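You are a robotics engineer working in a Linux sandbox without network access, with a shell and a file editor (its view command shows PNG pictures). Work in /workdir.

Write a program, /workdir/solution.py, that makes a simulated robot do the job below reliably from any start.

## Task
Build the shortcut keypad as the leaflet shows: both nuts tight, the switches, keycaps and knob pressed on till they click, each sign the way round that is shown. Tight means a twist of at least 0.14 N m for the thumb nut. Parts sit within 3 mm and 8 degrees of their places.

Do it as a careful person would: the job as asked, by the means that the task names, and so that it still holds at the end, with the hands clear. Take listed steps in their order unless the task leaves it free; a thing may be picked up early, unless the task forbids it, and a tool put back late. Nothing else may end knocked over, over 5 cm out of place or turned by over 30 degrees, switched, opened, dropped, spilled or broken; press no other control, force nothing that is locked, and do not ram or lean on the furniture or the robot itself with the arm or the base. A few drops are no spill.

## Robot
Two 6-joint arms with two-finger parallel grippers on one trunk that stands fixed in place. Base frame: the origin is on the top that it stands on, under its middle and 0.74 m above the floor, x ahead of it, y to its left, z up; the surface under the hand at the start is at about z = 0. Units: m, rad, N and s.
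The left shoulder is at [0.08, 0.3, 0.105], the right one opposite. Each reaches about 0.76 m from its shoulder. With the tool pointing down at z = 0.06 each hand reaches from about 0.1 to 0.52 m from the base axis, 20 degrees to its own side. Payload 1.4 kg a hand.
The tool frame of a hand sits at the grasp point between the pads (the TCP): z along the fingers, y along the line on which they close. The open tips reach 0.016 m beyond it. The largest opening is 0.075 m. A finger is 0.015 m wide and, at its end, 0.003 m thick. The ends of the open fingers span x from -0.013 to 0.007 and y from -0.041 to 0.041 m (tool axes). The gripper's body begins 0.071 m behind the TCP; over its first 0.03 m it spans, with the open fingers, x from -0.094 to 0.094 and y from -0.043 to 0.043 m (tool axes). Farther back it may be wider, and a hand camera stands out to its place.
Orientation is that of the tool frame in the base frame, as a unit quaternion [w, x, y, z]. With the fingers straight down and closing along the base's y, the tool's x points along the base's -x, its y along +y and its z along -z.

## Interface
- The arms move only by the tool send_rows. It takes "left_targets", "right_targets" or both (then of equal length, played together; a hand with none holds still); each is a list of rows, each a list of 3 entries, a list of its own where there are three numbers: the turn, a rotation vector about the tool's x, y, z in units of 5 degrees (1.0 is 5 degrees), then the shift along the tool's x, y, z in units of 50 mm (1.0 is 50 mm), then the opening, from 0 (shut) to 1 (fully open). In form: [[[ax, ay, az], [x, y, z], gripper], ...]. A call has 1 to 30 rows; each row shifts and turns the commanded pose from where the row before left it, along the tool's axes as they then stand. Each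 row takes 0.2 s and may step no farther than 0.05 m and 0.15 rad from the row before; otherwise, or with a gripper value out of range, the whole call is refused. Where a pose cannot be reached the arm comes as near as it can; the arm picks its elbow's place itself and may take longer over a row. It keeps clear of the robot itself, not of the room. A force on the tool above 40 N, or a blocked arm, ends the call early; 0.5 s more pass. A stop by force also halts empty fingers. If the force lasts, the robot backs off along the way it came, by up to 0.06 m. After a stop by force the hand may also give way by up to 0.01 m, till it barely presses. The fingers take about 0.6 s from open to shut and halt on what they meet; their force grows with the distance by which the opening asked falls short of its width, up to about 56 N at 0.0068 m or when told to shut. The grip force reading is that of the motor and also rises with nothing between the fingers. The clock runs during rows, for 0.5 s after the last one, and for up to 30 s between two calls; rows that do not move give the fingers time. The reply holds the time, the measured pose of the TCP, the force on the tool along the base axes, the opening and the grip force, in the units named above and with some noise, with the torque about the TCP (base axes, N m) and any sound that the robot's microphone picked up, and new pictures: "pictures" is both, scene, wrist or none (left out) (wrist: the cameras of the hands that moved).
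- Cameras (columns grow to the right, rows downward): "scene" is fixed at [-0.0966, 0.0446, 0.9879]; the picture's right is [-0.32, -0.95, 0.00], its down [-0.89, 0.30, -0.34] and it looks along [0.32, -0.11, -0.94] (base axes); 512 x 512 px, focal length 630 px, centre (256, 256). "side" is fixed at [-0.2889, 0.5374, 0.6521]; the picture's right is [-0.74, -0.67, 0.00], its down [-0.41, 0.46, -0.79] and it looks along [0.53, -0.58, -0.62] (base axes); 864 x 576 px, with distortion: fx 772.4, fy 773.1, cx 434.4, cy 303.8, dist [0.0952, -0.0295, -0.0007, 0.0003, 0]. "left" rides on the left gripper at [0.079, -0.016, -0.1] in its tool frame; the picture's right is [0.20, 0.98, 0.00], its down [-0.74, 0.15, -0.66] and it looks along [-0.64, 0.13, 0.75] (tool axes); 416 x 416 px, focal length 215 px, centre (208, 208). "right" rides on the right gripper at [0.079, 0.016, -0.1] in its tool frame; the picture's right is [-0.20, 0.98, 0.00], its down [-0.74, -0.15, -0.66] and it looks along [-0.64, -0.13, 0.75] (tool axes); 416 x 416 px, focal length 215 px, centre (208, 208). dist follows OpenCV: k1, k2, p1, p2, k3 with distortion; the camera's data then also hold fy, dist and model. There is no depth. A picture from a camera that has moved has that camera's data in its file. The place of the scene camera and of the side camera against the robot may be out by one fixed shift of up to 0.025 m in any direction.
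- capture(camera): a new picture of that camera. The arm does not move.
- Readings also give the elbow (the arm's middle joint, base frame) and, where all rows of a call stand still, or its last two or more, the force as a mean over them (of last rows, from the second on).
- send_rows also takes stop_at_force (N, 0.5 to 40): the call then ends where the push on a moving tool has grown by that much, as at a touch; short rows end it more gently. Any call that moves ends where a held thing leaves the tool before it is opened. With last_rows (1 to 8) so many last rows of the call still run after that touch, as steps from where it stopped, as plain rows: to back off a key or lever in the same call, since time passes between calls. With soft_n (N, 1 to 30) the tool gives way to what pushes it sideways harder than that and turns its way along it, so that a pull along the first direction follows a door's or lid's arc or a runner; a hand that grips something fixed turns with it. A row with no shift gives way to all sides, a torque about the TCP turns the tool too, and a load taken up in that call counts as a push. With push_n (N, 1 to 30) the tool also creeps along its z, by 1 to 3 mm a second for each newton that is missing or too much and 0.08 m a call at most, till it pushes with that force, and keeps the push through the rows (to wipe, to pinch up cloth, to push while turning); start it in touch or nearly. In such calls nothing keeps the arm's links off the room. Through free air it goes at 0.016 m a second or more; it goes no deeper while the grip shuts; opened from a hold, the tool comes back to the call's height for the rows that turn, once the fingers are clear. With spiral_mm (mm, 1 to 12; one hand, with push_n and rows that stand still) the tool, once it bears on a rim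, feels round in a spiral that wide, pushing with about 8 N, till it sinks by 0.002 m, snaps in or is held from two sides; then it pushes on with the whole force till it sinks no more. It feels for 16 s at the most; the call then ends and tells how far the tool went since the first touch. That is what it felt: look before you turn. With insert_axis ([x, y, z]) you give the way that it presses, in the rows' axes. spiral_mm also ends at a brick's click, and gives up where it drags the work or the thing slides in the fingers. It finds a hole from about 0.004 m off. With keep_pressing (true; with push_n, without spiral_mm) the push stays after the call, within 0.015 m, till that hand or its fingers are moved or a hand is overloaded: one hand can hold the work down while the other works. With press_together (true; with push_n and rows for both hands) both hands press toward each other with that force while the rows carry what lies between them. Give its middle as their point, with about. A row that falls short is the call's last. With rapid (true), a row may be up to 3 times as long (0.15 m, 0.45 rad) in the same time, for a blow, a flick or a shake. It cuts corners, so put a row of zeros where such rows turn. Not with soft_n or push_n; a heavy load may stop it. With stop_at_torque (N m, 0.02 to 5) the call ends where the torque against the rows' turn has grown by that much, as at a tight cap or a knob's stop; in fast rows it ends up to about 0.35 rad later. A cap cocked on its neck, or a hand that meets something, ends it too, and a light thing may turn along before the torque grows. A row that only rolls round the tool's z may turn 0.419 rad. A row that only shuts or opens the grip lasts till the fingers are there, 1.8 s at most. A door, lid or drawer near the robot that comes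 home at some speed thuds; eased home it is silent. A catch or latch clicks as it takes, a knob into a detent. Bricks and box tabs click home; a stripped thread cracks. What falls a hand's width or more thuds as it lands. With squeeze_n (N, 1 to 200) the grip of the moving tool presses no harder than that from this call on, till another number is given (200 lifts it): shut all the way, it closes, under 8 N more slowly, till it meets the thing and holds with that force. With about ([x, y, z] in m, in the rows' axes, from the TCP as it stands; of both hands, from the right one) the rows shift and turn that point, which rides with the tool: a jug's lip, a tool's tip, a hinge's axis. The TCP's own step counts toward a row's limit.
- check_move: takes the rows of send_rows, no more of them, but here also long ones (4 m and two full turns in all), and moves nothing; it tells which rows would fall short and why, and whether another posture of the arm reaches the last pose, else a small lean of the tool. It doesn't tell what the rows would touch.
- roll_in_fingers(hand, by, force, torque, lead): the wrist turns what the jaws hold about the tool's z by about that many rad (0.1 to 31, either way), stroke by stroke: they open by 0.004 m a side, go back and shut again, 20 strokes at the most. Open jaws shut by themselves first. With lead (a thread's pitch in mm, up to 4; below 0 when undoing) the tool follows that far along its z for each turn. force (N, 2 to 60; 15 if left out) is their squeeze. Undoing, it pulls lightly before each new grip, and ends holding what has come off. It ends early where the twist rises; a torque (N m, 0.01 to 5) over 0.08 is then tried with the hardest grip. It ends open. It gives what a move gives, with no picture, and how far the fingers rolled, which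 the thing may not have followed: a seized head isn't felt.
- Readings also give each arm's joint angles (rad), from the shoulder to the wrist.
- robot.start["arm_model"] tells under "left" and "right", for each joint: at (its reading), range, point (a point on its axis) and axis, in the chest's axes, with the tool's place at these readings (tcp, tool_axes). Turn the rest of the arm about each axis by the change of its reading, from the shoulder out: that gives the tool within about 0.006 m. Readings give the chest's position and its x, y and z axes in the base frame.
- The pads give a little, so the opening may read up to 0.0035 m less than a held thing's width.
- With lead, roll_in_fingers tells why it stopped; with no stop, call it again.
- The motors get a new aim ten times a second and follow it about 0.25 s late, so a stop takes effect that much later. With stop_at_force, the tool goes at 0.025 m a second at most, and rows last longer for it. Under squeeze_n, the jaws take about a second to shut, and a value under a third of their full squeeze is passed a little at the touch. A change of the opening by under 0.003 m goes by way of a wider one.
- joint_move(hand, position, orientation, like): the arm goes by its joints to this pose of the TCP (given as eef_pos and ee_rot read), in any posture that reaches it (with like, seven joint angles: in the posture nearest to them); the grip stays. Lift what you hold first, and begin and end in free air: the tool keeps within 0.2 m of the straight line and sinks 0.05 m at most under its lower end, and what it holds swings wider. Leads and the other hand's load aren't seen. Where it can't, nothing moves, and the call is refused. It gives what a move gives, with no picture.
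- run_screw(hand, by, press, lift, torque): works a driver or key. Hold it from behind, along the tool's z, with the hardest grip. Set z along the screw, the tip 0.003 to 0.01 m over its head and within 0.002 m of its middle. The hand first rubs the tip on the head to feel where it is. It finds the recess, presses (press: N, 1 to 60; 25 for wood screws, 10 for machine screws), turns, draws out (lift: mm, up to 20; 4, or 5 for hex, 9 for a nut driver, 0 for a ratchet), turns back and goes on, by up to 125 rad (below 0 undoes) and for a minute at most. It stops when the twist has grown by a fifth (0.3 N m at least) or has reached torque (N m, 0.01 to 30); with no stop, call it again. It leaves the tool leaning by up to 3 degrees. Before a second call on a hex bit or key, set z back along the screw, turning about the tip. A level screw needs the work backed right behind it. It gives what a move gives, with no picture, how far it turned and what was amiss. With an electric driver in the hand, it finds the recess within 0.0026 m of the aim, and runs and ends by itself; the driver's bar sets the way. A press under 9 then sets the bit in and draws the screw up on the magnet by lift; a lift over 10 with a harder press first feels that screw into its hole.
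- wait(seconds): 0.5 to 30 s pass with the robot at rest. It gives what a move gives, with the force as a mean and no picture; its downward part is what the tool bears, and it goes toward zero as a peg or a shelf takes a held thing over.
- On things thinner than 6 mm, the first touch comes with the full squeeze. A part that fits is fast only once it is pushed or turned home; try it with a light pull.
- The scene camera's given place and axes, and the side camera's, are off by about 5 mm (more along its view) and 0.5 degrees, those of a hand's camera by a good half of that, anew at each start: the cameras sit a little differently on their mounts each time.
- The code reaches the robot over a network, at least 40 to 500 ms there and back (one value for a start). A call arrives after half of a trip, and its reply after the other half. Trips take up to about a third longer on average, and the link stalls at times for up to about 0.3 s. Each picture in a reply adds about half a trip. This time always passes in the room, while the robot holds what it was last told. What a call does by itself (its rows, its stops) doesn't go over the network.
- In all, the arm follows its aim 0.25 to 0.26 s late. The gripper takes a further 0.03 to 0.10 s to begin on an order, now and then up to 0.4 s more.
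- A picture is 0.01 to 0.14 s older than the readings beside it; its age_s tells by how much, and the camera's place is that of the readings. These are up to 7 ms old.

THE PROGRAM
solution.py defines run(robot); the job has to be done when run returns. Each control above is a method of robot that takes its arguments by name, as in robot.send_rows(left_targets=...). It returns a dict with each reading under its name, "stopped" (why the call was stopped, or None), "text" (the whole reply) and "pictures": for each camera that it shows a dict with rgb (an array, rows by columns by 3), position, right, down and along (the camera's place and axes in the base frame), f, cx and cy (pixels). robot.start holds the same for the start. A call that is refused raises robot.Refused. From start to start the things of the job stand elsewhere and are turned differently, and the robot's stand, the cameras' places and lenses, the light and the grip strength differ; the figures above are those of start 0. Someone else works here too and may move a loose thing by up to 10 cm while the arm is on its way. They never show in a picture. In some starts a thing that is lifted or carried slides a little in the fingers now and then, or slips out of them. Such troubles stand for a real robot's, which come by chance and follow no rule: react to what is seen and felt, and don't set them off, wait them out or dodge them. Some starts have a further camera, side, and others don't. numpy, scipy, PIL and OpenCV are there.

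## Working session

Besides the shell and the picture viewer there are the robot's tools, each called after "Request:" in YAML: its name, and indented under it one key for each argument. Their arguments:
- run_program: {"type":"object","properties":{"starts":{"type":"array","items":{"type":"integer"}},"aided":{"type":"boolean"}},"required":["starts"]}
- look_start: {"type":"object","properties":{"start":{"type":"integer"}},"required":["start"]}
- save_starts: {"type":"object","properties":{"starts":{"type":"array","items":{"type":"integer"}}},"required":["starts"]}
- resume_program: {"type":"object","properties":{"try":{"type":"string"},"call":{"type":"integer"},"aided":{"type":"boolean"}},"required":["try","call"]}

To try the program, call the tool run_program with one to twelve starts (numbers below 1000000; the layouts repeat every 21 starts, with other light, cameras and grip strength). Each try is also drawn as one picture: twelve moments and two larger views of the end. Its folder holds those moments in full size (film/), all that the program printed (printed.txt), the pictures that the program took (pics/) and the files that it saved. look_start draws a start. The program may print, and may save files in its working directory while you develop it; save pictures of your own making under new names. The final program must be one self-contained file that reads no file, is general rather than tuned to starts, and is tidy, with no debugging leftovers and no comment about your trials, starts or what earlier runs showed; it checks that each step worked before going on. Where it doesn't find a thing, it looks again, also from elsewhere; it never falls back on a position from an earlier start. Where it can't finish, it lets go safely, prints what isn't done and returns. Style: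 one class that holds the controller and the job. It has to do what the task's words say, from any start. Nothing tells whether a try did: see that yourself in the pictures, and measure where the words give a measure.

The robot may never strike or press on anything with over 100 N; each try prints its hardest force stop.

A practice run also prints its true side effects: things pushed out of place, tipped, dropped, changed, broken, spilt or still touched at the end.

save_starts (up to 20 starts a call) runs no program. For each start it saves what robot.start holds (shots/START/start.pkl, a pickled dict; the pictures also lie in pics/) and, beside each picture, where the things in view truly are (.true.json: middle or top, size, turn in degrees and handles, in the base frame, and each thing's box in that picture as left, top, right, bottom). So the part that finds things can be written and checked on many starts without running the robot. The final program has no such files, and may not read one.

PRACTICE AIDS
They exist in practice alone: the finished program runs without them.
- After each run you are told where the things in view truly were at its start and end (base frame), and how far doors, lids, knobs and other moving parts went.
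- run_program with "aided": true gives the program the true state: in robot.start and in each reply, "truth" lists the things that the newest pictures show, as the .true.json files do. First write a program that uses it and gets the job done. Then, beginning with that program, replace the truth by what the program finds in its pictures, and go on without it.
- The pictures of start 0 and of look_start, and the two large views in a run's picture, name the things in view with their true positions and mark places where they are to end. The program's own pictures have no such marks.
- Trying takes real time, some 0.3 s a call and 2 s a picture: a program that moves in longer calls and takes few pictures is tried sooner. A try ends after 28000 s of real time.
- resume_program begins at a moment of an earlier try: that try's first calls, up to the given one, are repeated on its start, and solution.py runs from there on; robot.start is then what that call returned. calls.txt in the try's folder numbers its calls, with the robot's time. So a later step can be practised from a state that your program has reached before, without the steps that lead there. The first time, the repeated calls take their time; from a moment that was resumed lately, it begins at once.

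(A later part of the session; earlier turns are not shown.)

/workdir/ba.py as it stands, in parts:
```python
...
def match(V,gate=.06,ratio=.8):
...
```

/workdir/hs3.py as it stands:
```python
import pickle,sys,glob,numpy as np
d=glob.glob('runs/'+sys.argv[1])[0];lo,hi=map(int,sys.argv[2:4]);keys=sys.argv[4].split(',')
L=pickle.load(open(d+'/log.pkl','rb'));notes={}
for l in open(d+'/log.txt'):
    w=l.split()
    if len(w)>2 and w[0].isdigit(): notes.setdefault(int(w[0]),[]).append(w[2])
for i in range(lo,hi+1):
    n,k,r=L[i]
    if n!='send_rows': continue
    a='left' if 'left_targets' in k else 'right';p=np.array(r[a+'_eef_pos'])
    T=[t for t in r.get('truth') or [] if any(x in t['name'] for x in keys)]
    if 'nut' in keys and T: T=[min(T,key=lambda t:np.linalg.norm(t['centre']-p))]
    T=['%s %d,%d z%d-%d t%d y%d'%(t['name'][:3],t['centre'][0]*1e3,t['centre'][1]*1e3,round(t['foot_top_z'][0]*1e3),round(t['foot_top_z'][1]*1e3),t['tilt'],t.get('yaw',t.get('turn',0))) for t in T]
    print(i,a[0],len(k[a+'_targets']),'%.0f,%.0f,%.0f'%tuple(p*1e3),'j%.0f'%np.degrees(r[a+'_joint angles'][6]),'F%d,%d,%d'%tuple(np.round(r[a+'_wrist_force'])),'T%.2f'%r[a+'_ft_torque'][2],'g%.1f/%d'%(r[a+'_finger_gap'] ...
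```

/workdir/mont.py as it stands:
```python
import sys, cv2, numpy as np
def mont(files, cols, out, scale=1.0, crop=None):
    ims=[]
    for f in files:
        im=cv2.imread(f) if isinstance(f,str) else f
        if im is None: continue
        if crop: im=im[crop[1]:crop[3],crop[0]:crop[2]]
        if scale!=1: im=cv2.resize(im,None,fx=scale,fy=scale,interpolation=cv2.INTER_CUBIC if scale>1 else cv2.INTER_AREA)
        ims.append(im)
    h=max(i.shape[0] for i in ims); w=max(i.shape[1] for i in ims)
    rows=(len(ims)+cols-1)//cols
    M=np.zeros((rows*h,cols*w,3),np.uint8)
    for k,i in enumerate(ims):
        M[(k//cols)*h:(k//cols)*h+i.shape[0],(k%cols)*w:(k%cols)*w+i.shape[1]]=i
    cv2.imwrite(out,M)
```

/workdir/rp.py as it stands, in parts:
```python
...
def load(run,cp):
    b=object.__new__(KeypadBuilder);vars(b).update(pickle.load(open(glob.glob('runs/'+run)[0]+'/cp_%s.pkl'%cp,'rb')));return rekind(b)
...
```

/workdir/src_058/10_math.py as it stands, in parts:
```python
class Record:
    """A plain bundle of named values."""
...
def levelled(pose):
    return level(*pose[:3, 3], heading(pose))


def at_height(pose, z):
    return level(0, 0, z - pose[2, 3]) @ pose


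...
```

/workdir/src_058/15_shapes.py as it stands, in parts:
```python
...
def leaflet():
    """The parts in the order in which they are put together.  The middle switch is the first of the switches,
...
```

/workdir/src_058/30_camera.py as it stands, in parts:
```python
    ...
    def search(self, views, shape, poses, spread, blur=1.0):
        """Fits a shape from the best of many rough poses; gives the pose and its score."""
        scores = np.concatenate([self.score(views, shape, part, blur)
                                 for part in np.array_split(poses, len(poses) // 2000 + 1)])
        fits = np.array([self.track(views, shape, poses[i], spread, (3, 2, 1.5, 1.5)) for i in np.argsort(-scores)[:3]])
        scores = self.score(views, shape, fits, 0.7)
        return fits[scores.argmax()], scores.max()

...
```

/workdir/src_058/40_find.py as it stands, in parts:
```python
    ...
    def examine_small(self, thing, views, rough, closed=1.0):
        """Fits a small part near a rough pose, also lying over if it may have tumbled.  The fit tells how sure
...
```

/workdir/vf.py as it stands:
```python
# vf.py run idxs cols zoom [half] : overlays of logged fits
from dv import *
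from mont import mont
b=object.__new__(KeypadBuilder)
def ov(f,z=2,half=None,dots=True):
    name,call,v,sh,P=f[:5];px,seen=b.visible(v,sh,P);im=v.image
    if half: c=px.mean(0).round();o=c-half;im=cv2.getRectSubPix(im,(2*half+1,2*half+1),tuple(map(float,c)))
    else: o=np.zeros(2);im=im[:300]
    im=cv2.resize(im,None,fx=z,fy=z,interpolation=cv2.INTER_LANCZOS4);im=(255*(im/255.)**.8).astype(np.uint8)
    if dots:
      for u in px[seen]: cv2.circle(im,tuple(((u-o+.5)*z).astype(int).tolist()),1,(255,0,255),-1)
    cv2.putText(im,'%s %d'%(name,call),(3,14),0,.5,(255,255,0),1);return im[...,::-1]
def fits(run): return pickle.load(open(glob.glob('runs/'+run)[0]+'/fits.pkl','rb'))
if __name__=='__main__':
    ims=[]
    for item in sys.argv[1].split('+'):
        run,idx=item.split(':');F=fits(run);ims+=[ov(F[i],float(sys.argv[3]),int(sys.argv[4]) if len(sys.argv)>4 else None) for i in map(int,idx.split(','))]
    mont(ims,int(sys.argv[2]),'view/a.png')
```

```bash
cd /workdir; python hs3.py 058_start106 1160 1182 teal,red | cut -c1-150; echo; grep -h -E "keycap|descend|sunk|bear|eased|aligned|gap|before|load" runs/058_start105/log.txt | awk '/checkpoint orange/{p=1} p' | cut -c1-110 | head -32
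```

```text
1161 r 4 261,-152,165 j102 F1,0,1 T-0.02 g33.1/0   red 113,-129 z20-35 t0 y3;tea 113,-129 z32-43 t0 y93 located
1165 r 15 127,-132,62 j35 F1,-1,1 T-0.01 g33.1/0   red 113,-129 z20-35 t0 y3;tea 113,-129 z32-43 t0 y93 confirm
1167 r 1 126,-133,47 j35 F0,0,1 T0.03 g33.1/0   red 113,-129 z20-35 t0 y3;tea 113,-129 z32-43 t0 y93 trim
1168 r 1 122,-133,47 j36 F6,-1,8 T0.09 g33.3/0 pop  red 113,-129 z20-35 t0 y3;tea 113,-129 z32-43 t0 y93 
1169 r 6 116,-133,46 j35 F10,-3,15 T-0.07 g32.6/0 snap  red 113,-129 z20-35 t0 y3;tea 113,-129 z32-43 t0 y93 descend,MISHAP
1170 r 1 116,-132,47 j35 F5,-1,5 T-0.08 g32.6/0   red 113,-129 z20-35 t0 y3;tea 113,-129 z32-43 t0 y93 
1171 r 2 132,-133,56 j32 F-2,0,1 T-0.04 g32.6/0   red 113,-129 z20-35 t0 y3;tea 113,-129 z32-43 t0 y93 
1173 r 24 207,-139,174 j-73 F1,0,-1 T-0.01 g32.6/0   red 113,-129 z20-35 t0 y3;tea 113,-129 z32-43 t0 y93 
1175 r 13 296,-13,159 j-1 F-1,0,0 T0.01 g32.6/0   red 113,-129 z20-35 t0 y3;tea 113,-129 z32-43 t0 y93 
1177 r 14 217,-89,172 j80 F1,1,1 T0.03 g32.6/0   red 113,-129 z20-35 t0 y3;tea 113,-129 z32-43 t0 y93 
1179 r 6 215,-89,183 j109 F0,1,0 T0.02 g32.6/0   red 113,-129 z20-35 t0 y3;tea 113,-129 z32-43 t0 y93 
1181 r 4 260,-150,165 j102 F1,0,-1 T-0.02 g32.6/0   red 113,-129 z20-35 t0 y3;tea 113,-129 z32-43 t0 y93 located

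1163 1678s checkpoint orange keycap
1165 1678s plan orange keycap True left True 2.3 0.00 2 [208.8 25.4]
1169 1684s descend 0.92 4.0 5.2
1172 1690s confirm orange keycap 0.55 [0.6 -0.9 -0.5] 0 #105 | z0-11 t0
1178 1696s descend 0.97 4.0 4.0
1182 1700s before 0.56 [-0.3 -0.0 -0.1 -0.0 -0.0 -1.6] #106
1183 1702s gap 17.1 [-0.8 0.6 -0.0] | z0-12 t2
1186 1707s load 0.41 [-0.6 0.5 4.9 -0.2 -0.5 -0.0] #107 | z49-61 t3
1191 1712s aligned [0.9 0.2 4.7 1.1 -1.8 0.1] | z37-48 t0
1192 1714s descend -1.9 4.0 5.5
1192 1714s sunk [0.8 0.3 1.4 0.7 -1.0 0.1] | z35-46 t0
1193 1715s bear 8 [0.3 -0.7 4.2 0.2 -0.5 0.1] 10.9
1195 1717s load 0.38 [-0.5 -0.0 -0.6 0.0 -0.5 -0.0] #110 | z40-52 t2
1205 1726s aligned [0.8 0.2 3.8 0.6 -1.5 0.5] | z37-48 t0
1206 1728s descend -1.4 4.0 4.2
1206 1728s sunk [1.2 0.4 1.0 0.3 -1.1 0.5] | z35-46 t1
1207 1729s bear 8 [0.7 -0.6 3.7 -0.0 -0.6 0.3] 13.2
1209 1731s load 0.40 [-0.5 0.0 -0.6 0.0 -0.5 -0.0] #112 | z39-51 t1
1220 1742s aligned [1.9 0.7 6.2 0.5 -1.8 0.5] | z39-50 t0
1221 1743s descend -0.99 4.0 4.4
1221 1743s sunk [1.2 0.4 0.6 0.1 -0.8 0.5] | z34-46 t1
1222 1744s bear 8 [0.4 -0.6 3.6 -0.1 -0.8 0.4] 11.2
1224 1746s load 0.38 [-0.5 -0.0 -0.6 0.0 -0.5 -0.0] #114 | z40-52 t1
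1232 1754s aligned [0.8 0.7 5.2 -0.1 -1.3 0.5] | z39-50 t1
1234 1757s descend 2.1 6.5 4.6
1234 1757s sunk [-1.4 0.1 -2.6 -0.9 0.7 0.5] | z31-43 t3
1235 1758s bear 8 [0.5 -0.8 0.4 -0.9 0.2 0.3] 12.4
1236 1759s eased [-2.3 -0.9 1.7 -0.9 0.2 0.4] tool [2.3 -0.9] ['snap', 'pop'] | z31-43 t1
1245 1768s descend 2.3 4.0 3.8
1248 1771s pressed orange keycap True 6 ['snap', 'pop']
1253 1776s descend 0.09 4.0 3.7
1256 1780s pressed teal keycap True 6 ['snap', 'pop']
```

```bash
cd /workdir; grep -v -E "trim|^ " runs/058_start124/log.txt | sed 's/-0\.0/0/g; s/ 0\.0\b/ 0/g' | cut -c1-130 | awk '/checkpoint teal/{p=1} p' | head -70
```

```text
866 1226s checkpoint teal keycap
868 1226s plan teal keycap True right True 2.5 0.00 2 [230.9 -14.4]
870 1228s keypad 0.44 [-0.8 -0.2 -0.1 -1.5 -0.2 0.1] #93
873 1232s descend 0.74 4.0 5.6
876 1239s confirm teal keycap 0.54 [0.0 -3.3 0.2] 0 #94 | z0-11 t0
880 1243s descend -1.3 4.0 9.0
885 1247s before 0.56 [-0.4 0.4 -0.1 0 0 -0.4] #95
886 1249s gap 17.2 [-1.3 1.8 -0.9] | z0-11 t0
889 1256s load 0.54 [0.2 0.2 -0.8 -0.3 0.3 -0.3] #96 | z53-66 t3
889 1256s keypad 0.43 [0.1 -0.3 0 0.1 -0.2 0] #97
890 1257s keypad 0.42 [0.3 0.4 0.3 -0.1 0 0] #98
897 1263s aligned [-0.6 0.4 5.2 0.4 1.1 -0.3] | z40-53 t4
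899 1266s descend 1.9 6.5 5.2
899 1266s sunk [1.9 -0.5 -2.5 -0.6 -0.5 -0.3] | z34-46 t3
900 1267s bear 8 [0 0.1 0.6 -0.6 -0.5 -0.2] 12.1
902 1269s load 0.50 [0.3 0.2 -0.8 -0.2 0.2 -0.1] #99 | z36-48 t3
903 1270s keypad 0.42 [-0.4 -0.3 0.4 0.1 0.2 0] #100
906 1272s aligned [-0.6 0.3 5.1 0.2 0.7 0.1] | z40-53 t3
908 1275s descend 4.8 6.5 2.1
908 1275s sunk [0.2 -0.6 -5.0 -0.6 -0.5 0.2] | z31-43 t3
909 1276s bear 8 [-1.0 0.2 -1.8 -0.5 -0.2 0.1] 9.9
910 1277s eased [-0.7 -0.2 -0.5 -0.4 -0.3 0.2] tool [-0.7 0.2] ['snap'] | z31-43 t3
912 1279s left ['snap'] | z32-43 t0
912 1279s checkpoint orange keycap
918 1279s plan orange keycap True right False 21.3 7.0 6 [320.0 40.0]
920 1285s confirm orange keycap 0.48 [-3.1 0.2 0.1] 0 #101 | z0-11 t0
925 1288s descend -2.4 4.0 9.5
931 1294s before 0.47 [0.3 -0.7 0 0 0 -0.4] #102
932 1295s gap 0.00 [-1.0 -4.0 4.9] | z0-11 t0
932 1295s MISHAP the fingers missed the orange keycap ['snap'] | z0-11 t0 [120.0 -300.0]
945 1317s located orange keycap 0.52 [100.6 -301.5 0] 0 | z0-11 t0
947 1317s plan orange keycap True right False 30.7 7.2 2 [320.0 40.0]
949 1328s confirm orange keycap 0.56 [-4.1 -1.4 0] 0 #103 | z0-11 t0
953 1334s short? ["row 13 (row 13: the arm can't take that pose from this posture; short by 0.01 m and 0.105 rad)"]
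955 1342s descend -2.9 6.5 17.4
958 1345s before 0.55 [1.4 -2.7 -0.2 0 0 -0.6] #104
959 1347s MISHAP the right arm was stopped: stopped in row 1 (right hand): the force on the tool passed its limit at 40 N (the  ['
972 1369s located orange keycap 0.44 [100.2 -300.5 -0.1] 0 | z0-11 t0
979 1369s plan orange keycap True right False 32.1 8.5 7 [320.0 40.0]
981 1383s confirm orange keycap 0.55 [-3.7 -3.4 -0.3] 0 #105 | z0-11 t0
986 1387s short? ["row 2 (row 2: the arm would meet the robot's body; short by 0.005 m and 0.052 rad)"]
986 1387s descend -3.0 4.0 5.6
990 1391s before 0.51 [-0.3 -0.5 0.1 0 0 0.8] #106
991 1392s gap 0.10 [-3.6 6.5 1.4] | z0-11 t0
991 1392s MISHAP the fingers missed the orange keycap ['snap'] | z0-11 t0 [110.0 -311.0]
998 1395s short? ["row 1 (row 1: the arm would meet the robot's body; short by 0.035 m and 0.017 rad)"]
1003 1396s short? ["row 1 (row 1: the arm would meet the robot's body; short by 0.038 m and 0.017 rad)"]
1008 1398s short? ["row 1 (row 1: the arm would meet the robot's body; short by 0.037 m and 0.017 rad)"]
1014 1416s located orange keycap 0.53 [87.0 -314.3 0.3] 0 | z0-11 t0
1051 1429s STUCK no hand can reach the orange keycap
1051 1429s FAILED
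```

```bash
cd /workdir; python - <<'E'
import glob,re
for r in sorted(glob.glob('runs/05[38]*')):
    cur=''
    for l in open(r+'/log.txt'):
        w=l.split()
        if len(w)<3: continue
        if w[2]=='checkpoint': cur=' '.join(w[3:])
        if w[2]=='eased' and 'switch' in cur and 'snap' not in l: print(r[5:],cur,l[:140].strip())
print()
for r in sorted(glob.glob('runs/058*')):
    cur=''
    for l in open(r+'/log.txt'):
        w=l.split()
        if len(w)<3: continue
        if w[2]=='checkpoint': cur=' '.join(w[3:])
        if w[2]=='load' and cur not in('board','plate'):
            v=[float(x) for x in re.search(r'\[(.*?)\]',l).group(1).split()]
            if (v[0]**2+v[1]**2+v[2]**2)**.5>2.2: print(r[5:],cur,l[:140].strip())
E
grep -h located runs/058*/log.txt | awk '{$1="";$2="";$3="";print}' | cut -c1-70 | sort | awk 'NR%2' | column -c 200
```

```text
053_start79 green switch 648 927s eased [0.1 -1.5 1.4 -0.1 0.4 -0.4] [] | z21-37 t1
053_start88 blue switch 445 714s eased [0.6 0.4 1.6 -0.1 0.4 -0.2] [] | z22-38 t1
058_start106 red switch 613 962s eased [0.8 0.3 1.6 0.3 0.1 0.3] tool [0.3 0.8] [] | z20-36 t2
058_start106 green switch 677 1048s eased [3.2 -6.4 -0.4 -0.5 0.2 -0.0] tool [-6.4 3.2] [] | z25-41 t1
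058_start108 yellow switch 540 834s eased [1.0 -0.3 0.8 0.1 0.0 0.2] tool [-0.3 1.0] [] | z20-36 t1
058_start110 blue switch 406 672s eased [0.0 -1.4 -1.1 0.2 0.8 0.1] tool [-1.4 0.0] [] | z20-36 t1
058_start110 red switch 441 715s eased [0.4 -0.9 -0.6 0.1 0.6 -0.3] tool [-0.9 0.4] [] | z20-36 t1
058_start110 green switch 494 783s eased [-0.0 0.8 0.4 0.0 0.3 0.2] tool [-0.8 0.0] [] | z21-37 t1
058_start112 yellow switch 517 672s eased [1.4 -0.3 -0.5 0.2 0.0 0.1] tool [-0.3 1.4] [] | z21-36 t1
058_start112 green switch 747 965s eased [0.9 -0.0 -0.5 0.2 0.2 -0.1] tool [-0.0 0.9] [] | z20-35 t1
058_start117 brown switch 623 973s eased [1.3 0.1 -0.1 0.1 0.1 -0.0] tool [0.1 1.3] [] | z20-36 t1
058_start124 green switch 789 1119s eased [1.3 -0.6 4.2 -0.3 0.0 0.0] tool [-1.3 -0.6] [] | z24-40 t1

058_start105 orange keycap 1186 1707s load 0.41 [-0.6 0.5 4.9 -0.2 -0.5 -0.0] #107 | z49-61 t3
058_start106 red switch 603 948s load 0.33 [-0.3 -0.1 2.6 -0.0 0.0 -0.2] #51 | z54-71 t3
058_start106 green switch 661 1028s load 0.33 [0.1 0.1 -6.8 0.0 0.1 0.0] #61 | z28-44 t1
058_start106 teal keycap 1022 1551s load 0.48 [-0.2 0.1 -2.3 -0.2 -0.8 -0.0] #100 | z50-63 t3
058_start124 yellow switch 395 633s load 0.30 [-0.2 -0.0 2.7 0.0 0.1 0.1] #44 | z35-51 t1
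058_start124 yellow switch 409 649s load 0.25 [0.1 0.0 2.6 -0.0 0.1 -0.0] #46 | z31-47 t1
058_start124 green switch 745 1067s load 0.36 [-0.3 0.1 4.0 0.0 0.1 0.2] #77 | z55-72 t2bash: column: command not found
```

```bash
cd /workdir; sed -n 60,125p src/30_camera.py; grep -v -E "^ " runs/058_start113/log.txt | sed 's/-0\.0/0/g; s/ 0\.0\b/ 0/g' | cut -c1-130 | awk '/checkpoint board/{p=1} /checkpoint plate/{p=0} p' | grep -v trim | head -50
```

```text
        fraction = (before - after)[best] / np.minimum((before - 2 * middle + after)[best], -1e-6) / 2
        weight = (merit[best] > 0) * middle[best] / (middle[best] + 10)
        return offsets[best[1]] + 0.25 * fraction.clip(-1, 1), normals, weight

    def visible(self, view, shape, poses):
        """The pixels of a shape's edge points at these poses, and which of them the camera can see."""
        pixels = self.project(view, carry(poses, shape[:, :3])).clip(0, len(view.free) - 1)
        column, row = np.moveaxis(pixels.round().astype(int), -1, 0)
        sight = (inv(poses) @ view.camera)[..., None, :3, 3] - shape[:, :3]
        outline = (sight * shape[:, 6:9]).sum(-1) * (sight * shape[:, 9:]).sum(-1) < 0
        return pixels, outline & (view.free[row, column] > 0)

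    def score(self, views, shape, poses, blur=1.0):
        """How well a shape's edges lie on the pictures' edges at each of the poses, from 0 to 1."""
        total, count = 0.0, 0.05 * len(shape)
        for view in views:
            smooth = cv2.GaussianBlur(view.image, (0, 0), blur) * blur
            pixels, seen = self.visible(view, shape, poses)
            along = unit(self.project(view, carry(poses, shape[:, :3] + 1e-4 * shape[:, 3:6])) - pixels)
            down, right = (cv2.remap(slope, pixels.astype(np.float32), None, cv2.INTER_LINEAR)
                           for slope in np.gradient(smooth, axis=(0, 1)))
            across = norm(right * along[..., 1:] - down * along[..., :1], axis=-1)
            aslant = norm(right * along[..., :1] + down * along[..., 1:], axis=-1)
            total = total + (seen * np.sqrt(across / (across + 2 * aslant + 4))).sum(-1)
            count = count + seen.sum(-1)
        return (total / count) ** 2

    def search(self, views, shape, poses, spread, blur=1.0):
        """Fits a shape from the best of many rough poses; gives the pose and its score."""
        scores = np.concatenate([self.score(views, shape, part, blur)
                                 for part in np.array_split(poses, len(poses) // 2000 + 1)])
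        fits = np.array([self.track(views, shape, poses[i], spread, (3, 2, 1.5, 1.5)) for i in np.argsort(-scores)[:3]])
        scores = self.score(views, shape, fits, 0.7)
        return fits[scores.argmax()], scores.max()

    def track(self, views, shape, pose, spread, reaches):
        """Fits a shape's edges to the pictures.  The spread (mm and degrees, in the shape's frame) says how
        far the pose may be off."""
        spread = np.asarray(spread) * np.repeat([MM, DEG], 3)
        change = np.zeros(6)
        for reach in reaches:
            slopes, offsets, weights, now = [], [], [], pose @ twist(change * spread)
            for view in views:
                seen = self.visible(view, shape, now)[1]
                if seen.sum() < 4:
                    continue
                offset, normals, weight = self.find_edges(
                    view, carry(now, shape[seen, :3]), shape[seen, 3:6] @ now[:3, :3].T, reach)
                nudged = pose @ twist((change + 1e-3 * np.eye(7, 6, -1)) * spread)
                moved = (self.project(view, carry(nudged, shape[seen, :3])) * normals).sum(-1)
                slopes.append((moved[1:] - moved[0]).T / 1e-3)
                offsets.append(offset)
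                weights.append(weight)
            if not slopes:
                return pose
            slope, offset, weight = np.vstack(slopes), np.concatenate(offsets), np.concatenate(weights)
            step, scale = np.zeros(6), 0.25 * reach
            for _ in range(4):
                trust = weight / (scale ** 2 + (offset - slope @ step) ** 2)
                step = np.linalg.solve(slope.T @ (slope * trust[:, None]) + np.eye(6),
                                       slope.T @ (trust * offset) - change)
            change = change + step
        return pose @ twist(change * spread)

    # ------------------------------------------------------------------ calibration

30 74s checkpoint board
32 74s plan board True right True 1.4 1.00 2 [256.6 -99.4]
34 108s keypad 0.46 [1.3 -0.8 -0.7 0.1 -0.4 -0.1] #0
35 110s studs [0.1 -0.2 -0.2 -0.8 0 0.2] -0.72 #1
35 110s studs [0.1 0.3 0 0 0 0] #2
37 113s confirm board 0.45 [-0.9 -0.4 -0.3] 0 #3 | z10-28 t0
41 117s descend 0.06 4.0 3.5
48 123s before 0.46 [0.1 -1.1 0.2 -0.3 -0.1 0.2] #4
49 125s gap 10.8 [0.3 0 -0.1] | z10-28 t0
52 129s load 0.46 [-0.1 -0.2 2.1 -0.6 1.0 -0.8] #5 | z51-74 t2
63 139s aligned [-1.0 2.2 5.9 1.2 0.2 0.7] | z41-68 t3
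64 141s descend -0.13 4.0 4.3
64 141s sunk [0.2 -0.1 -0.3 -0.8 -0.8 0.7] | z37-55 t1
66 143s load 0.45 [0 -0.1 0.1 1.1 0.2 0.3] #6 | z39-62 t1
74 151s aligned [-0.9 1.7 6.5 1.5 0 0.6] | z42-69 t3
75 152s descend -0.31 4.0 3.5
75 152s sunk [0.4 -0.2 0 -0.4 -0.9 0.8] | z37-57 t1
77 154s load 0.46 [-0.1 0 0 0.3 -0.1 0.2] #7 | z39-59 t1
81 159s aligned [-1.5 1.9 7.3 1.7 0.7 0.8] | z42-71 t4
83 161s descend 5.4 6.5 0.20
83 161s sunk [-0.5 -0.7 -5.4 -1.1 -0.5 0.7] | z30-56 t2
84 163s bear 1 [-0.4 0.4 2.2 -0.5 0.4 0.1] 1.7
84 163s load 0.45 [-0.2 0.1 0 -2.5 -1.0 0] #8 | z26-56 t3
84 163s ends [-96.3 -5.0 36.8 93.4 -2.4 27.0] | z26-56 t3
86 171s bear 1 [0.3 0.2 1.0 0 0.7 0.1] 1.1
86 171s load 0.47 [-0.2 0.2 -0.3 -3.2 -0.7 0.3] #9 | z23-56 t4
86 171s ends [-95.7 -6.4 37.7 93.8 -2.3 25.0] | z23-56 t4
88 180s bear 1 [0.4 -0.1 0.9 0.3 0.6 0.1] 2.9
88 180s load 0.46 [0 0.3 -0.1 -3.1 -0.8 0] #10 | z22-57 t5
88 180s ends [-95.7 -6.5 37.5 93.8 -2.7 25.0] | z22-57 t5
90 188s bear 1 [0.2 -0.5 1.2 0 0.6 0.2] 3.0
90 188s load 0.45 [-0.3 0.4 -1.0 -3.5 -0.6 0.2] #11 | z22-57 t5
90 188s ends [-95.9 -6.2 38.7 93.6 -2.8 25.1] | z22-57 t5
92 191s load 0.46 [-0.1 0.4 -1.3 2.7 1.0 -0.2] #12 | z35-63 t4
96 195s aligned [-1.9 2.3 8.3 1.7 0.6 0.7] | z38-66 t5
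97 197s descend -0.14 4.0 5.3
97 197s sunk [-1.2 1.2 -0.4 -0.2 -0.6 0.5] | z26-57 t4
99 199s load 0.48 [-0.3 0.4 -1.7 3.9 -0.9 0] #13 | z26-61 t5
101 202s aligned [-1.5 2.4 9.4 1.8 0.5 0.4] | z44-72 t5
102 204s descend -0.28 4.0 4.4
102 204s sunk [-0.9 -0.3 -0.2 -0.6 -1.1 0.5] | z35-56 t3
104 206s load 0.47 [0.2 -0.1 0 0.5 1.1 -0.2] #14 | z36-60 t3
112 214s aligned [-1.2 1.8 6.1 1.8 0.2 0.6] | z41-67 t4
114 216s descend -0.26 6.5 7.4
114 216s sunk [-0.2 0.1 -0.5 -0.5 -1.1 0.6] | z36-56 t2
116 218s load 0.47 [0.3 -0.1 0.1 0.5 1.5 0] #15 | z38-60 t2
125 227s aligned [-1.5 1.9 6.7 2.0 0.7 0.3] | z42-70 t3
126 229s descend 0.35 4.0 3.6
126 229s sunk [-0.4 0 -0.7 -0.1 -0.4 0.3] | z37-55 t1
128 231s load 0.47 [0.2 -0.1 0.2 1.1 0 0.1] #16 | z39-62 t1
```

```bash
cd /workdir; python vf.py '058_start105:106,107,110' 3 3 2>&1 | tail -3; python hs3.py 058_start105 1176 1192 orange | cut -c1-120;  python hs3.py 058_start124 738 747 green | cut -c1-120; python hs3.py 058_start106 655 662 green | cut -c1-120
```

```text
1176 l 1 42,-101,38 j-79 F1,1,0 T0.00 g33.2/0   ora 52,-96 z0-11 t0 y-179 trim
1177 l 2 43,-102,28 j-78 F0,0,0 T-0.02 g33.2/0   ora 52,-96 z0-11 t0 y-179 
1178 l 6 44,-100,21 j-78 F0,3,4 T0.01 g32.8/0   ora 52,-96 z0-11 t0 y-179 descend
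1179 l 2 44,-100,22 j-78 F0,-1,0 T-0.04 g33.2/0   ora 52,-96 z0-11 t0 y-179 trim
1180 l 1 44,-102,24 j-78 F0,0,0 T-0.02 g33.2/0   ora 52,-96 z0-11 t0 y-179 trim
1181 l 1 42,-103,24 j-78 F0,2,0 T-0.03 g33.2/0   ora 52,-96 z0-11 t0 y-179 trim
1182 l 2 42,-103,24 j-78 F0,1,0 T-0.01 g33.2/0   ora 52,-96 z0-11 t0 y-179 before
1183 l 1 42,-104,24 j-78 F-1,2,0 T-0.02 g17.1/33   ora 47,-97 z0-12 t2 y-178 gap
1184 l 3 44,-101,53 j-79 F0,0,-2 T-0.03 g17.1/33   ora 48,-94 z28-40 t2 y-178 
1186 l 16 200,11,69 j-26 F1,-1,0 T0.00 g17.1/32   ora 205,11 z49-61 t3 y-94 load,keypad
1187 l 2 204,13,55 j-25 F0,-1,0 T-0.02 g17.1/33   ora 208,14 z35-47 t1 y-93 keypad,trim
1188 l 1 205,14,57 j-25 F1,-1,0 T0.01 g17.1/33   ora 210,14 z37-48 t0 y-93 trim
1189 l 1 204,13,56 j-25 F0,-1,0 T-0.03 g17.1/33   ora 210,14 z36-47 t0 y-93 trim
1190 l 1 204,13,56 j-25 F-1,0,1 T0.02 g17.1/32   ora 209,14 z36-47 t0 y-93 trim
1191 l 1 203,13,57 j-25 F1,-2,0 T0.03 g17.1/33   ora 209,14 z37-48 t0 y-93 trim,aligned
1192 l 5 203,13,53 j-25 F-1,0,6 T-0.01 g17.1/33   ora 209,14 z35-46 t0 y-93 descend,sunk
738 l 1 342,139,23 j30 F0,0,0 T0.01 g30.4/0   gre 345,138 z0-16 t0 y-83 trim
739 l 1 346,137,25 j30 F-1,1,1 T0.00 g30.4/0   gre 345,138 z0-16 t0 y-83 trim
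740 l 1 345,138,24 j30 F0,0,-1 T0.01 g30.4/0   gre 345,138 z0-16 t0 y-83 trim
741 l 2 345,138,23 j30 F-2,0,-1 T0.00 g30.4/0   gre 345,138 z0-16 t0 y-83 before
742 l 1 344,138,21 j30 F1,0,0 T0.00 g14.6/32   gre 344,139 z0-16 t0 y-84 gap
743 l 3 344,140,53 j29 F0,-1,0 T0.03 g14.6/32   gre 345,139 z32-47 t1 y-85 
745 l 18 250,-80,84 j-26 F-1,1,0 T0.03 g14.6/32   gre 249,-79 z55-72 t2 y-180 load,keypad
746 l 3 246,-86,54 j-27 F0,-3,1 T0.04 g14.6/32   gre 244,-86 z25-43 t6 y179 keypad,trim
747 l 1 246,-80,55 j-27 F2,-3,1 T0.00 g14.6/32   gre 243,-80 z26-43 t5 y179 trim
655 l 1 132,-34,56 j-5 F-1,-2,0 T0.00 g14.4/32   gre 112,-61 z29-48 t11 y-177 trim,aligned
656 l 5 132,-34,50 j-5 F-1,1,4 T-0.01 g14.4/31   gre 113,-60 z23-42 t10 y-177 
657 l 6 130,-31,50 j-5 F1,-2,6 T-0.02 g14.4/32   gre 112,-60 z23-42 t10 y-177 bear
658 l 6 131,-34,53 j-6 F0,2,3 T0.03 g14.4/31   gre 112,-60 z25-41 t1 y-177 bear
659 l 7 129,-36,51 j-6 F0,2,16 T0.04 g14.4/32   gre 112,-60 z25-41 t1 y-177 bear
660 l 1 130,-35,53 j-7 F1,0,4 T-0.03 g14.4/31   gre 112,-60 z25-41 t1 y-177 
661 l 2 130,-34,57 j-7 F1,2,0 T0.00 g14.4/31   gre 111,-59 z28-44 t1 y-177 load
662 l 4 133,-35,66 j-9 F-1,0,-1 T0.04 g14.4/32   gre 112,-60 z34-52 t7 y-177 keypad,trim
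```

View /workdir/view/a.png

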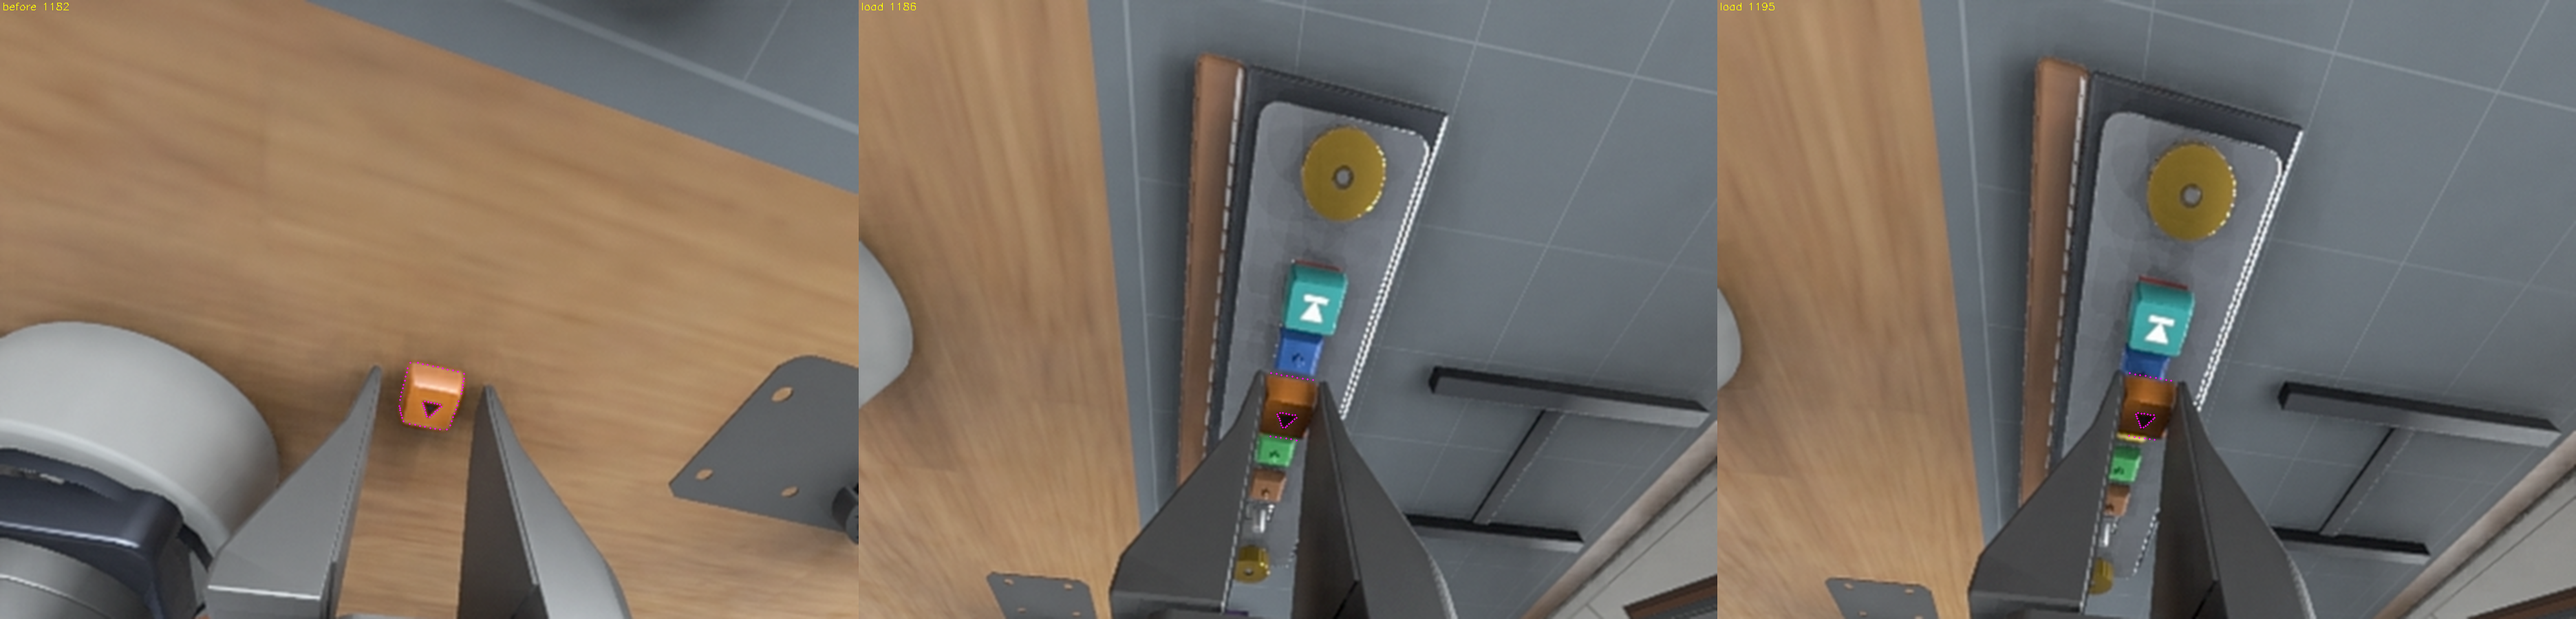

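```bash
cd /workdir; grep -v -E "^ " runs/058_start124/log.txt | sed 's/-0\.0/0/g; s/ 0\.0\b/ 0/g' | cut -c1-130 | awk '/checkpoint plate/{p=1} /checkpoint first/{p=0} p' | head -30; python hs3.py 058_start124 88 100 plate | cut -c1-120;  grep -h located runs/058*/log.txt | cut -d' ' -f4- | cut -c1-60 | sort | awk 'NR%3==0' | paste - - 
```

```text
83 161s checkpoint plate
85 161s plan plate True right True 4.5 0.00 2 [230.4 -73.4]
87 164s keypad 0.50 [0.9 -0.4 1.8 1.7 -0.8 -0.3] #11
88 166s studs [-0.2 -0.1 0 0.3 0.1 0] 1.2 #12
88 166s studs [-0.1 -0.2 0.2 0 0 0] #13
90 169s confirm plate 0.73 [0.1 0.8 1.9] 0 #14 | z0-24 t16
92 170s   trim [0.2 3.2 2.4] -3.0 [6.7 0 -6.3 0 0 0] [7.0 18.0 -10.0 13.0 -7.8 3.3]
93 171s   trim [-0.1 -0.1 -6.9] -1.6 [0.0 0 0 0 0 0] [3.1 4.8 -11.7 7.7 -4.0 1.7]
94 172s   trim [-15.9 -6.4 -5.1] 17.4 [0.0 -40.8 83.9 0 0 0] [-1.9 18.0 -5.9 13.0 -5.7 -0.1]
95 173s   trim [-2.7 -0.6 -2.6] 1.6 [0.0 -3.9 13.1 0 0 0] [-2.7 -20.1 32.8 -7.5 -1.5 -0.1]
96 174s before 0.70 [-1.2 2.2 0.1 -16.0 1.7 -1.1] #15
97 176s gap 0.00 [1.9 4.4 4.5] | z10-14 t0
97 176s MISHAP the fingers missed the plate [] | z10-14 t0 [429.0 -130.0]
109 198s located plate 0.77 [412.9 -138.6 10.6] 0 | z10-14 t0
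111 198s plan plate True right True 2.8 0.00 2 [229.9 -74.0]
113 215s keypad 0.51 [-0.1 -0.2 -0.1 -0.1 -0.1 0.2] #16
114 217s studs [0.3 0 0.2 0 0 0] 1.5 #17
114 217s studs [0.1 0 -0.1 0 0.1 0] #18
116 220s confirm plate 0.70 [-0.5 -0.3 0] 0 #19 | z10-14 t0
118 221s   trim [-0.6 -0.5 2.1] 0.61 [0.0 0 0 0 0 0] [-1.1 4.8 5.6 -2.7 0 -2.7]
119 222s   trim [-0.3 -0.3 2.8] -4.2 [0.0 11.0 0 0 0 0] [0.7 2.8 10.0 -8.1 1.0 -3.6]
120 222s   trim [-0.2 -0.2 2.9] -3.4 [0.0 8.9 0 0 0 0] [0.5 16.5 2.0 -1.7 0.1 -1.3]
121 223s   trim [-0.1 -0.4 1.5] -3.2 [0.0 8.3 0 0 0 0] [1.1 20.8 1.5 -1.9 2.0 1.1]
122 224s   trim [-0.2 -0.5 2.8] -3.3 [0.0 8.5 0 0 0 0] [0.6 25.7 1.0 -0.3 0.5 -1.0]
123 225s   trim [-0.4 -0.2 2.3] -2.9 [0.0 7.7 0 0 0 0] [0.4 27.0 4.4 -4.3 -2.0 0.2]
124 226s   trim [-0.6 -0.4 1.3] -2.9 [0.0 7.6 0 0 0 0] [0.1 28.3 6.2 -5.6 -0.2 1.1]
125 226s   trim [-0.7 -0.4 2.8] -2.9 [0.0 7.5 0 0 0 0] [-0.8 33.2 1.3 -0.7 -0.3 -1.2]
126 227s   trim [-0.5 -0.7 0.9] -2.6 [0.0 6.9 0 0 0 0] [0.9 35.4 3.2 -3.6 2.0 1.6]
127 228s   trim [-0.7 -0.8 0.8] -2.1 [0.0 5.5 0 0 0 0] [1.0 30.8 11.9 -11.5 0.5 0.5]
128 229s   trim [-0.7 -0.8 0.8] -2.2 [0.0 5.7 0 0 0 0] [1.0 34.2 3.6 -3.6 0.1 0.2]
88 r 2 234,-71,65 j-33 F0,1,0 T0.00 g74.7/0   swi 453,-126 z0-24 t16 y-84 studs,studs
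90 r 12 467,-142,53 j-74 F2,0,1 T-0.02 g63.1/0   swi 453,-126 z0-24 t16 y-84 confirm
92 r 1 461,-140,36 j-73 F1,0,0 T0.03 g63.1/0   swi 453,-126 z0-24 t16 y-84 trim
93 r 1 461,-136,36 j-73 F-3,-1,-1 T0.02 g63.1/0   swi 453,-126 z0-24 t16 y-84 trim
94 r 2 472,-130,24 j-73 F-4,-2,-1 T-0.03 g63.1/0   swi 453,-126 z10-14 t0 y-83 trim
95 r 1 459,-136,24 j-73 F4,2,1 T0.05 g63.3/0   swi 451,-128 z10-14 t0 y-84 trim
96 r 2 459,-136,24 j-73 F2,1,0 T-0.01 g63.4/0   swi 451,-128 z10-14 t0 y-84 before
97 r 1 457,-138,30 j-73 F0,1,2 T-0.03 g0.0/0   swi 429,-130 z10-14 t0 y-83 gap,MISHAP
98 r 1 459,-136,31 j-73 F-2,-2,-1 T0.02 g57.7/0   swi 429,-130 z10-14 t0 y-83 
99 r 3 474,-132,51 j-73 F-1,-1,-2 T0.03 g57.7/0   swi 429,-130 z10-14 t0 y-83 
green switch 0.28 [252.7 85.4 12.1] 1 | z0-16 t0	green switch 0.30 [251.4 60.3 12.0] 1 | z0-16 t0
green switch 0.32 [253.7 84.3 11.9] 1 | z0-16 t0	green switch 0.36 [144.7 340.1 -0.0] 0 | z0-16 t0
orange keycap 0.30 [245.6 -54.8 11.8] 2 | z32-43 t0	orange keycap 0.52 [100.6 -301.5 -0.0] 0 | z0-11 t0
red switch 0.28 [199.5 245.8 0.0] 0 | z0-16 t0	red switch 0.35 [193.5 246.4 -0.0] 0 | z0-16 t0
second nut 0.29 [114.2 306.5 -0.1] 0 | z25-38 t0	second nut 0.33 [125.1 326.8 -0.0] 0 | z25-38 t0
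second nut 0.37 [115.1 247.3 0.0] 0 | z25-38 t0	second nut 0.43 [235.0 -143.0 -0.1] 0 | z0-13 t0
teal keycap 0.24 [112.3 -131.8 12.0] 2 | z32-43 t0	teal keycap 0.58 [295.3 -119.2 -0.1] 2 | z0-11 t180
yellow switch 0.45 [218.9 244.0 -0.1] 0 | z0-16 t0	yellow switch 0.50 [218.2 1.4 24.6] 0 | z19-36 t2
```

```bash
cd /workdir; grep -v -E "trim|^ " runs/058_start106/log.txt | sed 's/-0\.0/0/g; s/ 0\.0\b/ 0/g' | cut -c1-120 | awk '/checkpoint teal/{p=1} p' | grep -v keypad | head -44;  python hs3.py 058_start106 884 893 teal | cut -c1-120
```

```text
870 1328s checkpoint teal keycap
874 1335s plan teal keycap True right False 7.4 0.00 2 [280.0 -80.0]
876 1340s confirm teal keycap 0.50 [2.2 -0.7 0.1] 0 #85 | z0-11 t0
880 1344s descend -1.8 4.0 6.1
883 1347s before 0.51 [0.1 0.6 -0.2 0 0 0.6] #86
884 1348s gap 17.0 [0.1 0.9 -0.7] | z0-11 t0
888 1354s MISHAP the teal keycap slipped out of the fingers ['snap'] | z0-11 t180 [285.0 -113.0]
900 1374s located teal keycap 0.58 [295.3 -119.2 -0.1] 2 | z0-11 t180
902 1374s plan teal keycap False right False 8.8 0.00 2 [260.0 0]
904 1383s confirm teal keycap 0.49 [-1.4 -0.3 -0.1] 2 #87 | z0-11 t180
910 1389s descend 0.63 4.0 4.9
918 1397s before 0.41 [-0.2 0.1 0 0 0 -1.1] #88
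919 1399s gap 17.4 [-0.2 -0.3 1.4] | z0-11 t179
930 1415s plan teal keycap False left False 4.7 4.2 2 [303.4 63.4]
932 1420s confirm teal keycap 0.53 [-0.4 2.2 -0.5] 2 #89 | z0-11 t180
938 1426s descend 0.76 6.5 4.2
942 1430s before 0.52 [-0.6 0.7 -0.1 0 0 0.4] #90
943 1432s gap 17.6 [-0.6 -0.4 -0.2] | z0-11 t180
954 1448s plan teal keycap True right True 4.0 0.00 2 [124.7 -131.4]
959 1458s descend -5.4 4.0 10.8
962 1462s confirm teal keycap 0.45 [0.8 -3.6 -0.3] 1 #92 | z-1-19 t101
966 1470s plan teal keycap False left False 4.7 4.2 2 [306.2 66.2]
968 1474s confirm teal keycap 0.42 [1.0 3.5 -0.1] 1 #93 | z-1-19 t101
975 1482s descend 0.98 4.0 3.9
979 1486s before 0.41 [-1.1 0.8 0.1 0 0 1.3] #94
980 1487s gap 17.2 [0.0 1.3 1.1] | z0-18 t92
991 1503s plan teal keycap True right True 4.3 0.00 2 [123.4 -132.3]
996 1512s descend 0.46 4.0 6.1
999 1517s confirm teal keycap 0.46 [2.8 -2.3 -0.3] 0 #96 | z0-11 t0
1001 1517s plan teal keycap True right True 3.2 0.00 2 [123.8 -131.6]
1006 1526s descend 0.16 4.0 5.9
1009 1532s confirm teal keycap 0.50 [0.2 2.2 -0.4] 0 #98 | z0-11 t0
1013 1537s descend 1.4 4.0 4.5
1018 1542s before 0.46 [1.1 0.3 -0.2 0 0 -0.6] #99
1019 1544s gap 17.3 [-2.2 0 -0.8] | z0-11 t0
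1022 1551s load 0.48 [-0.2 0.1 -2.3 -0.2 -0.8 0] #100 | z50-63 t3
1033 1562s aligned [1.3 -1.0 4.4 -0.7 -2.0 1.0] | z40-53 t4
1035 1564s descend 1.7 6.5 4.4
1035 1564s sunk [-2.2 0.1 -2.2 0.1 1.0 1.2] | z34-46 t2
1036 1566s bear 8 [0.5 0.8 1.1 0.2 0.2 0.5] 10.5
1038 1568s load 0.45 [-0.2 0 -0.3 0 -0.5 0.1] #103 | z43-55 t2
1049 1578s aligned [2.4 -0.6 5.5 -0.4 -1.0 1.0] | z42-54 t3
1051 1581s descend 4.6 6.5 0.80
1051 1581s sunk [-0.1 0 -4.7 0.5 2.0 1.0] | z32-44 t2
884 r 1 31,-105,22 j50 F0,1,1 T-0.02 g17.0/34   tea 31,-103 z0-11 t0 y130 gap
885 r 2 31,-104,56 j50 F-1,-1,0 T0.00 g17.0/34   tea 31,-101 z34-45 t1 y130 
887 r 13 272,-71,38 j41 F0,0,1 T0.01 g17.2/0   tea 280,-108 z-1-21 t146 y-79 
888 r 8 268,-74,33 j41 F-1,0,0 T-0.03 g0.0/28  STOP tea 285,-113 z0-11 t180 y-88 MISHAP
889 r 1 268,-74,33 j41 F0,-1,0 T-0.02 g28.0/0   tea 285,-113 z0-11 t180 y-88 
890 r 2 269,-73,57 j41 F0,0,-2 T0.01 g28.0/0   tea 285,-113 z0-11 t180 y-88 
892 r 24 326,-137,166 j-103 F0,0,1 T-0.02 g28.0/0   tea 285,-113 z0-11 t180 y-88 
```

```bash
cd /workdir; cat > u1.py <<'E'
from dv import *
import re,collections
b=object.__new__(KeypadBuilder);T={t.name:t for t in leaflet()}
out=collections.defaultdict(list)
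for r in sorted(glob.glob('runs/058*')):
    F=pickle.load(open(r+'/fits.pkl','rb'));seen=collections.Counter()
    for l in open(r+'/log.txt'):
        m=re.match(r'\d+ \d+s confirm (.*?) (\d\.\d+) .*#(\d+) \| z(-?\d+)-(\d+) t(\d+)',l)
        if not m or m[1] in('board','plate') or float(m[2])<.2 or int(m[4])>3: continue
        seen[m[1]]+=1
        tilt=int(m[6])
        if seen[m[1]]>2 and tilt<20: continue
        f=F[int(m[3])];v=f[2];v.image=v.image.astype(np.float32);t=T[m[1]];s=[]
        for form in t.forms:
            one=Record(**{**vars(t),'forms':[form]});s.append(b.examine_small(one,[v],at_height(levelled(f[4].astype(float)),0)).sure)
        k=m[1].split()[-1]
        if tilt>20: print(r[-3:],m[1],tilt,np.round(s,2).tolist())
        else: out[k].append(np.array(s[1:])/s[0])
for k,v in out.items():
    v=np.array(v);print(k,len(v),[np.round(np.percentile(c,[10,50,90,100]),2).tolist() for c in v.T])
E
time python u1.py
```

```text
106 teal keycap 180 [0.39, 0.48, 0.49]
106 teal keycap 180 [0.41, 0.34, 0.53]
106 teal keycap 101 [0.36, 0.45, 0.4]
106 teal keycap 101 [0.26, 0.42, 0.28]
nut 30 [[0.62, 0.84, 0.91, 0.96], [0.84, 0.93, 1.03, 1.09]]
switch 54 [[0.89, 0.95, 1.0, 1.09]]
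keycap 20 [[0.81, 0.85, 0.95, 1.03], [0.83, 0.89, 0.99, 1.04]]
real	0m29.499s
user	0m28.092s
sys	0m1.179s
```

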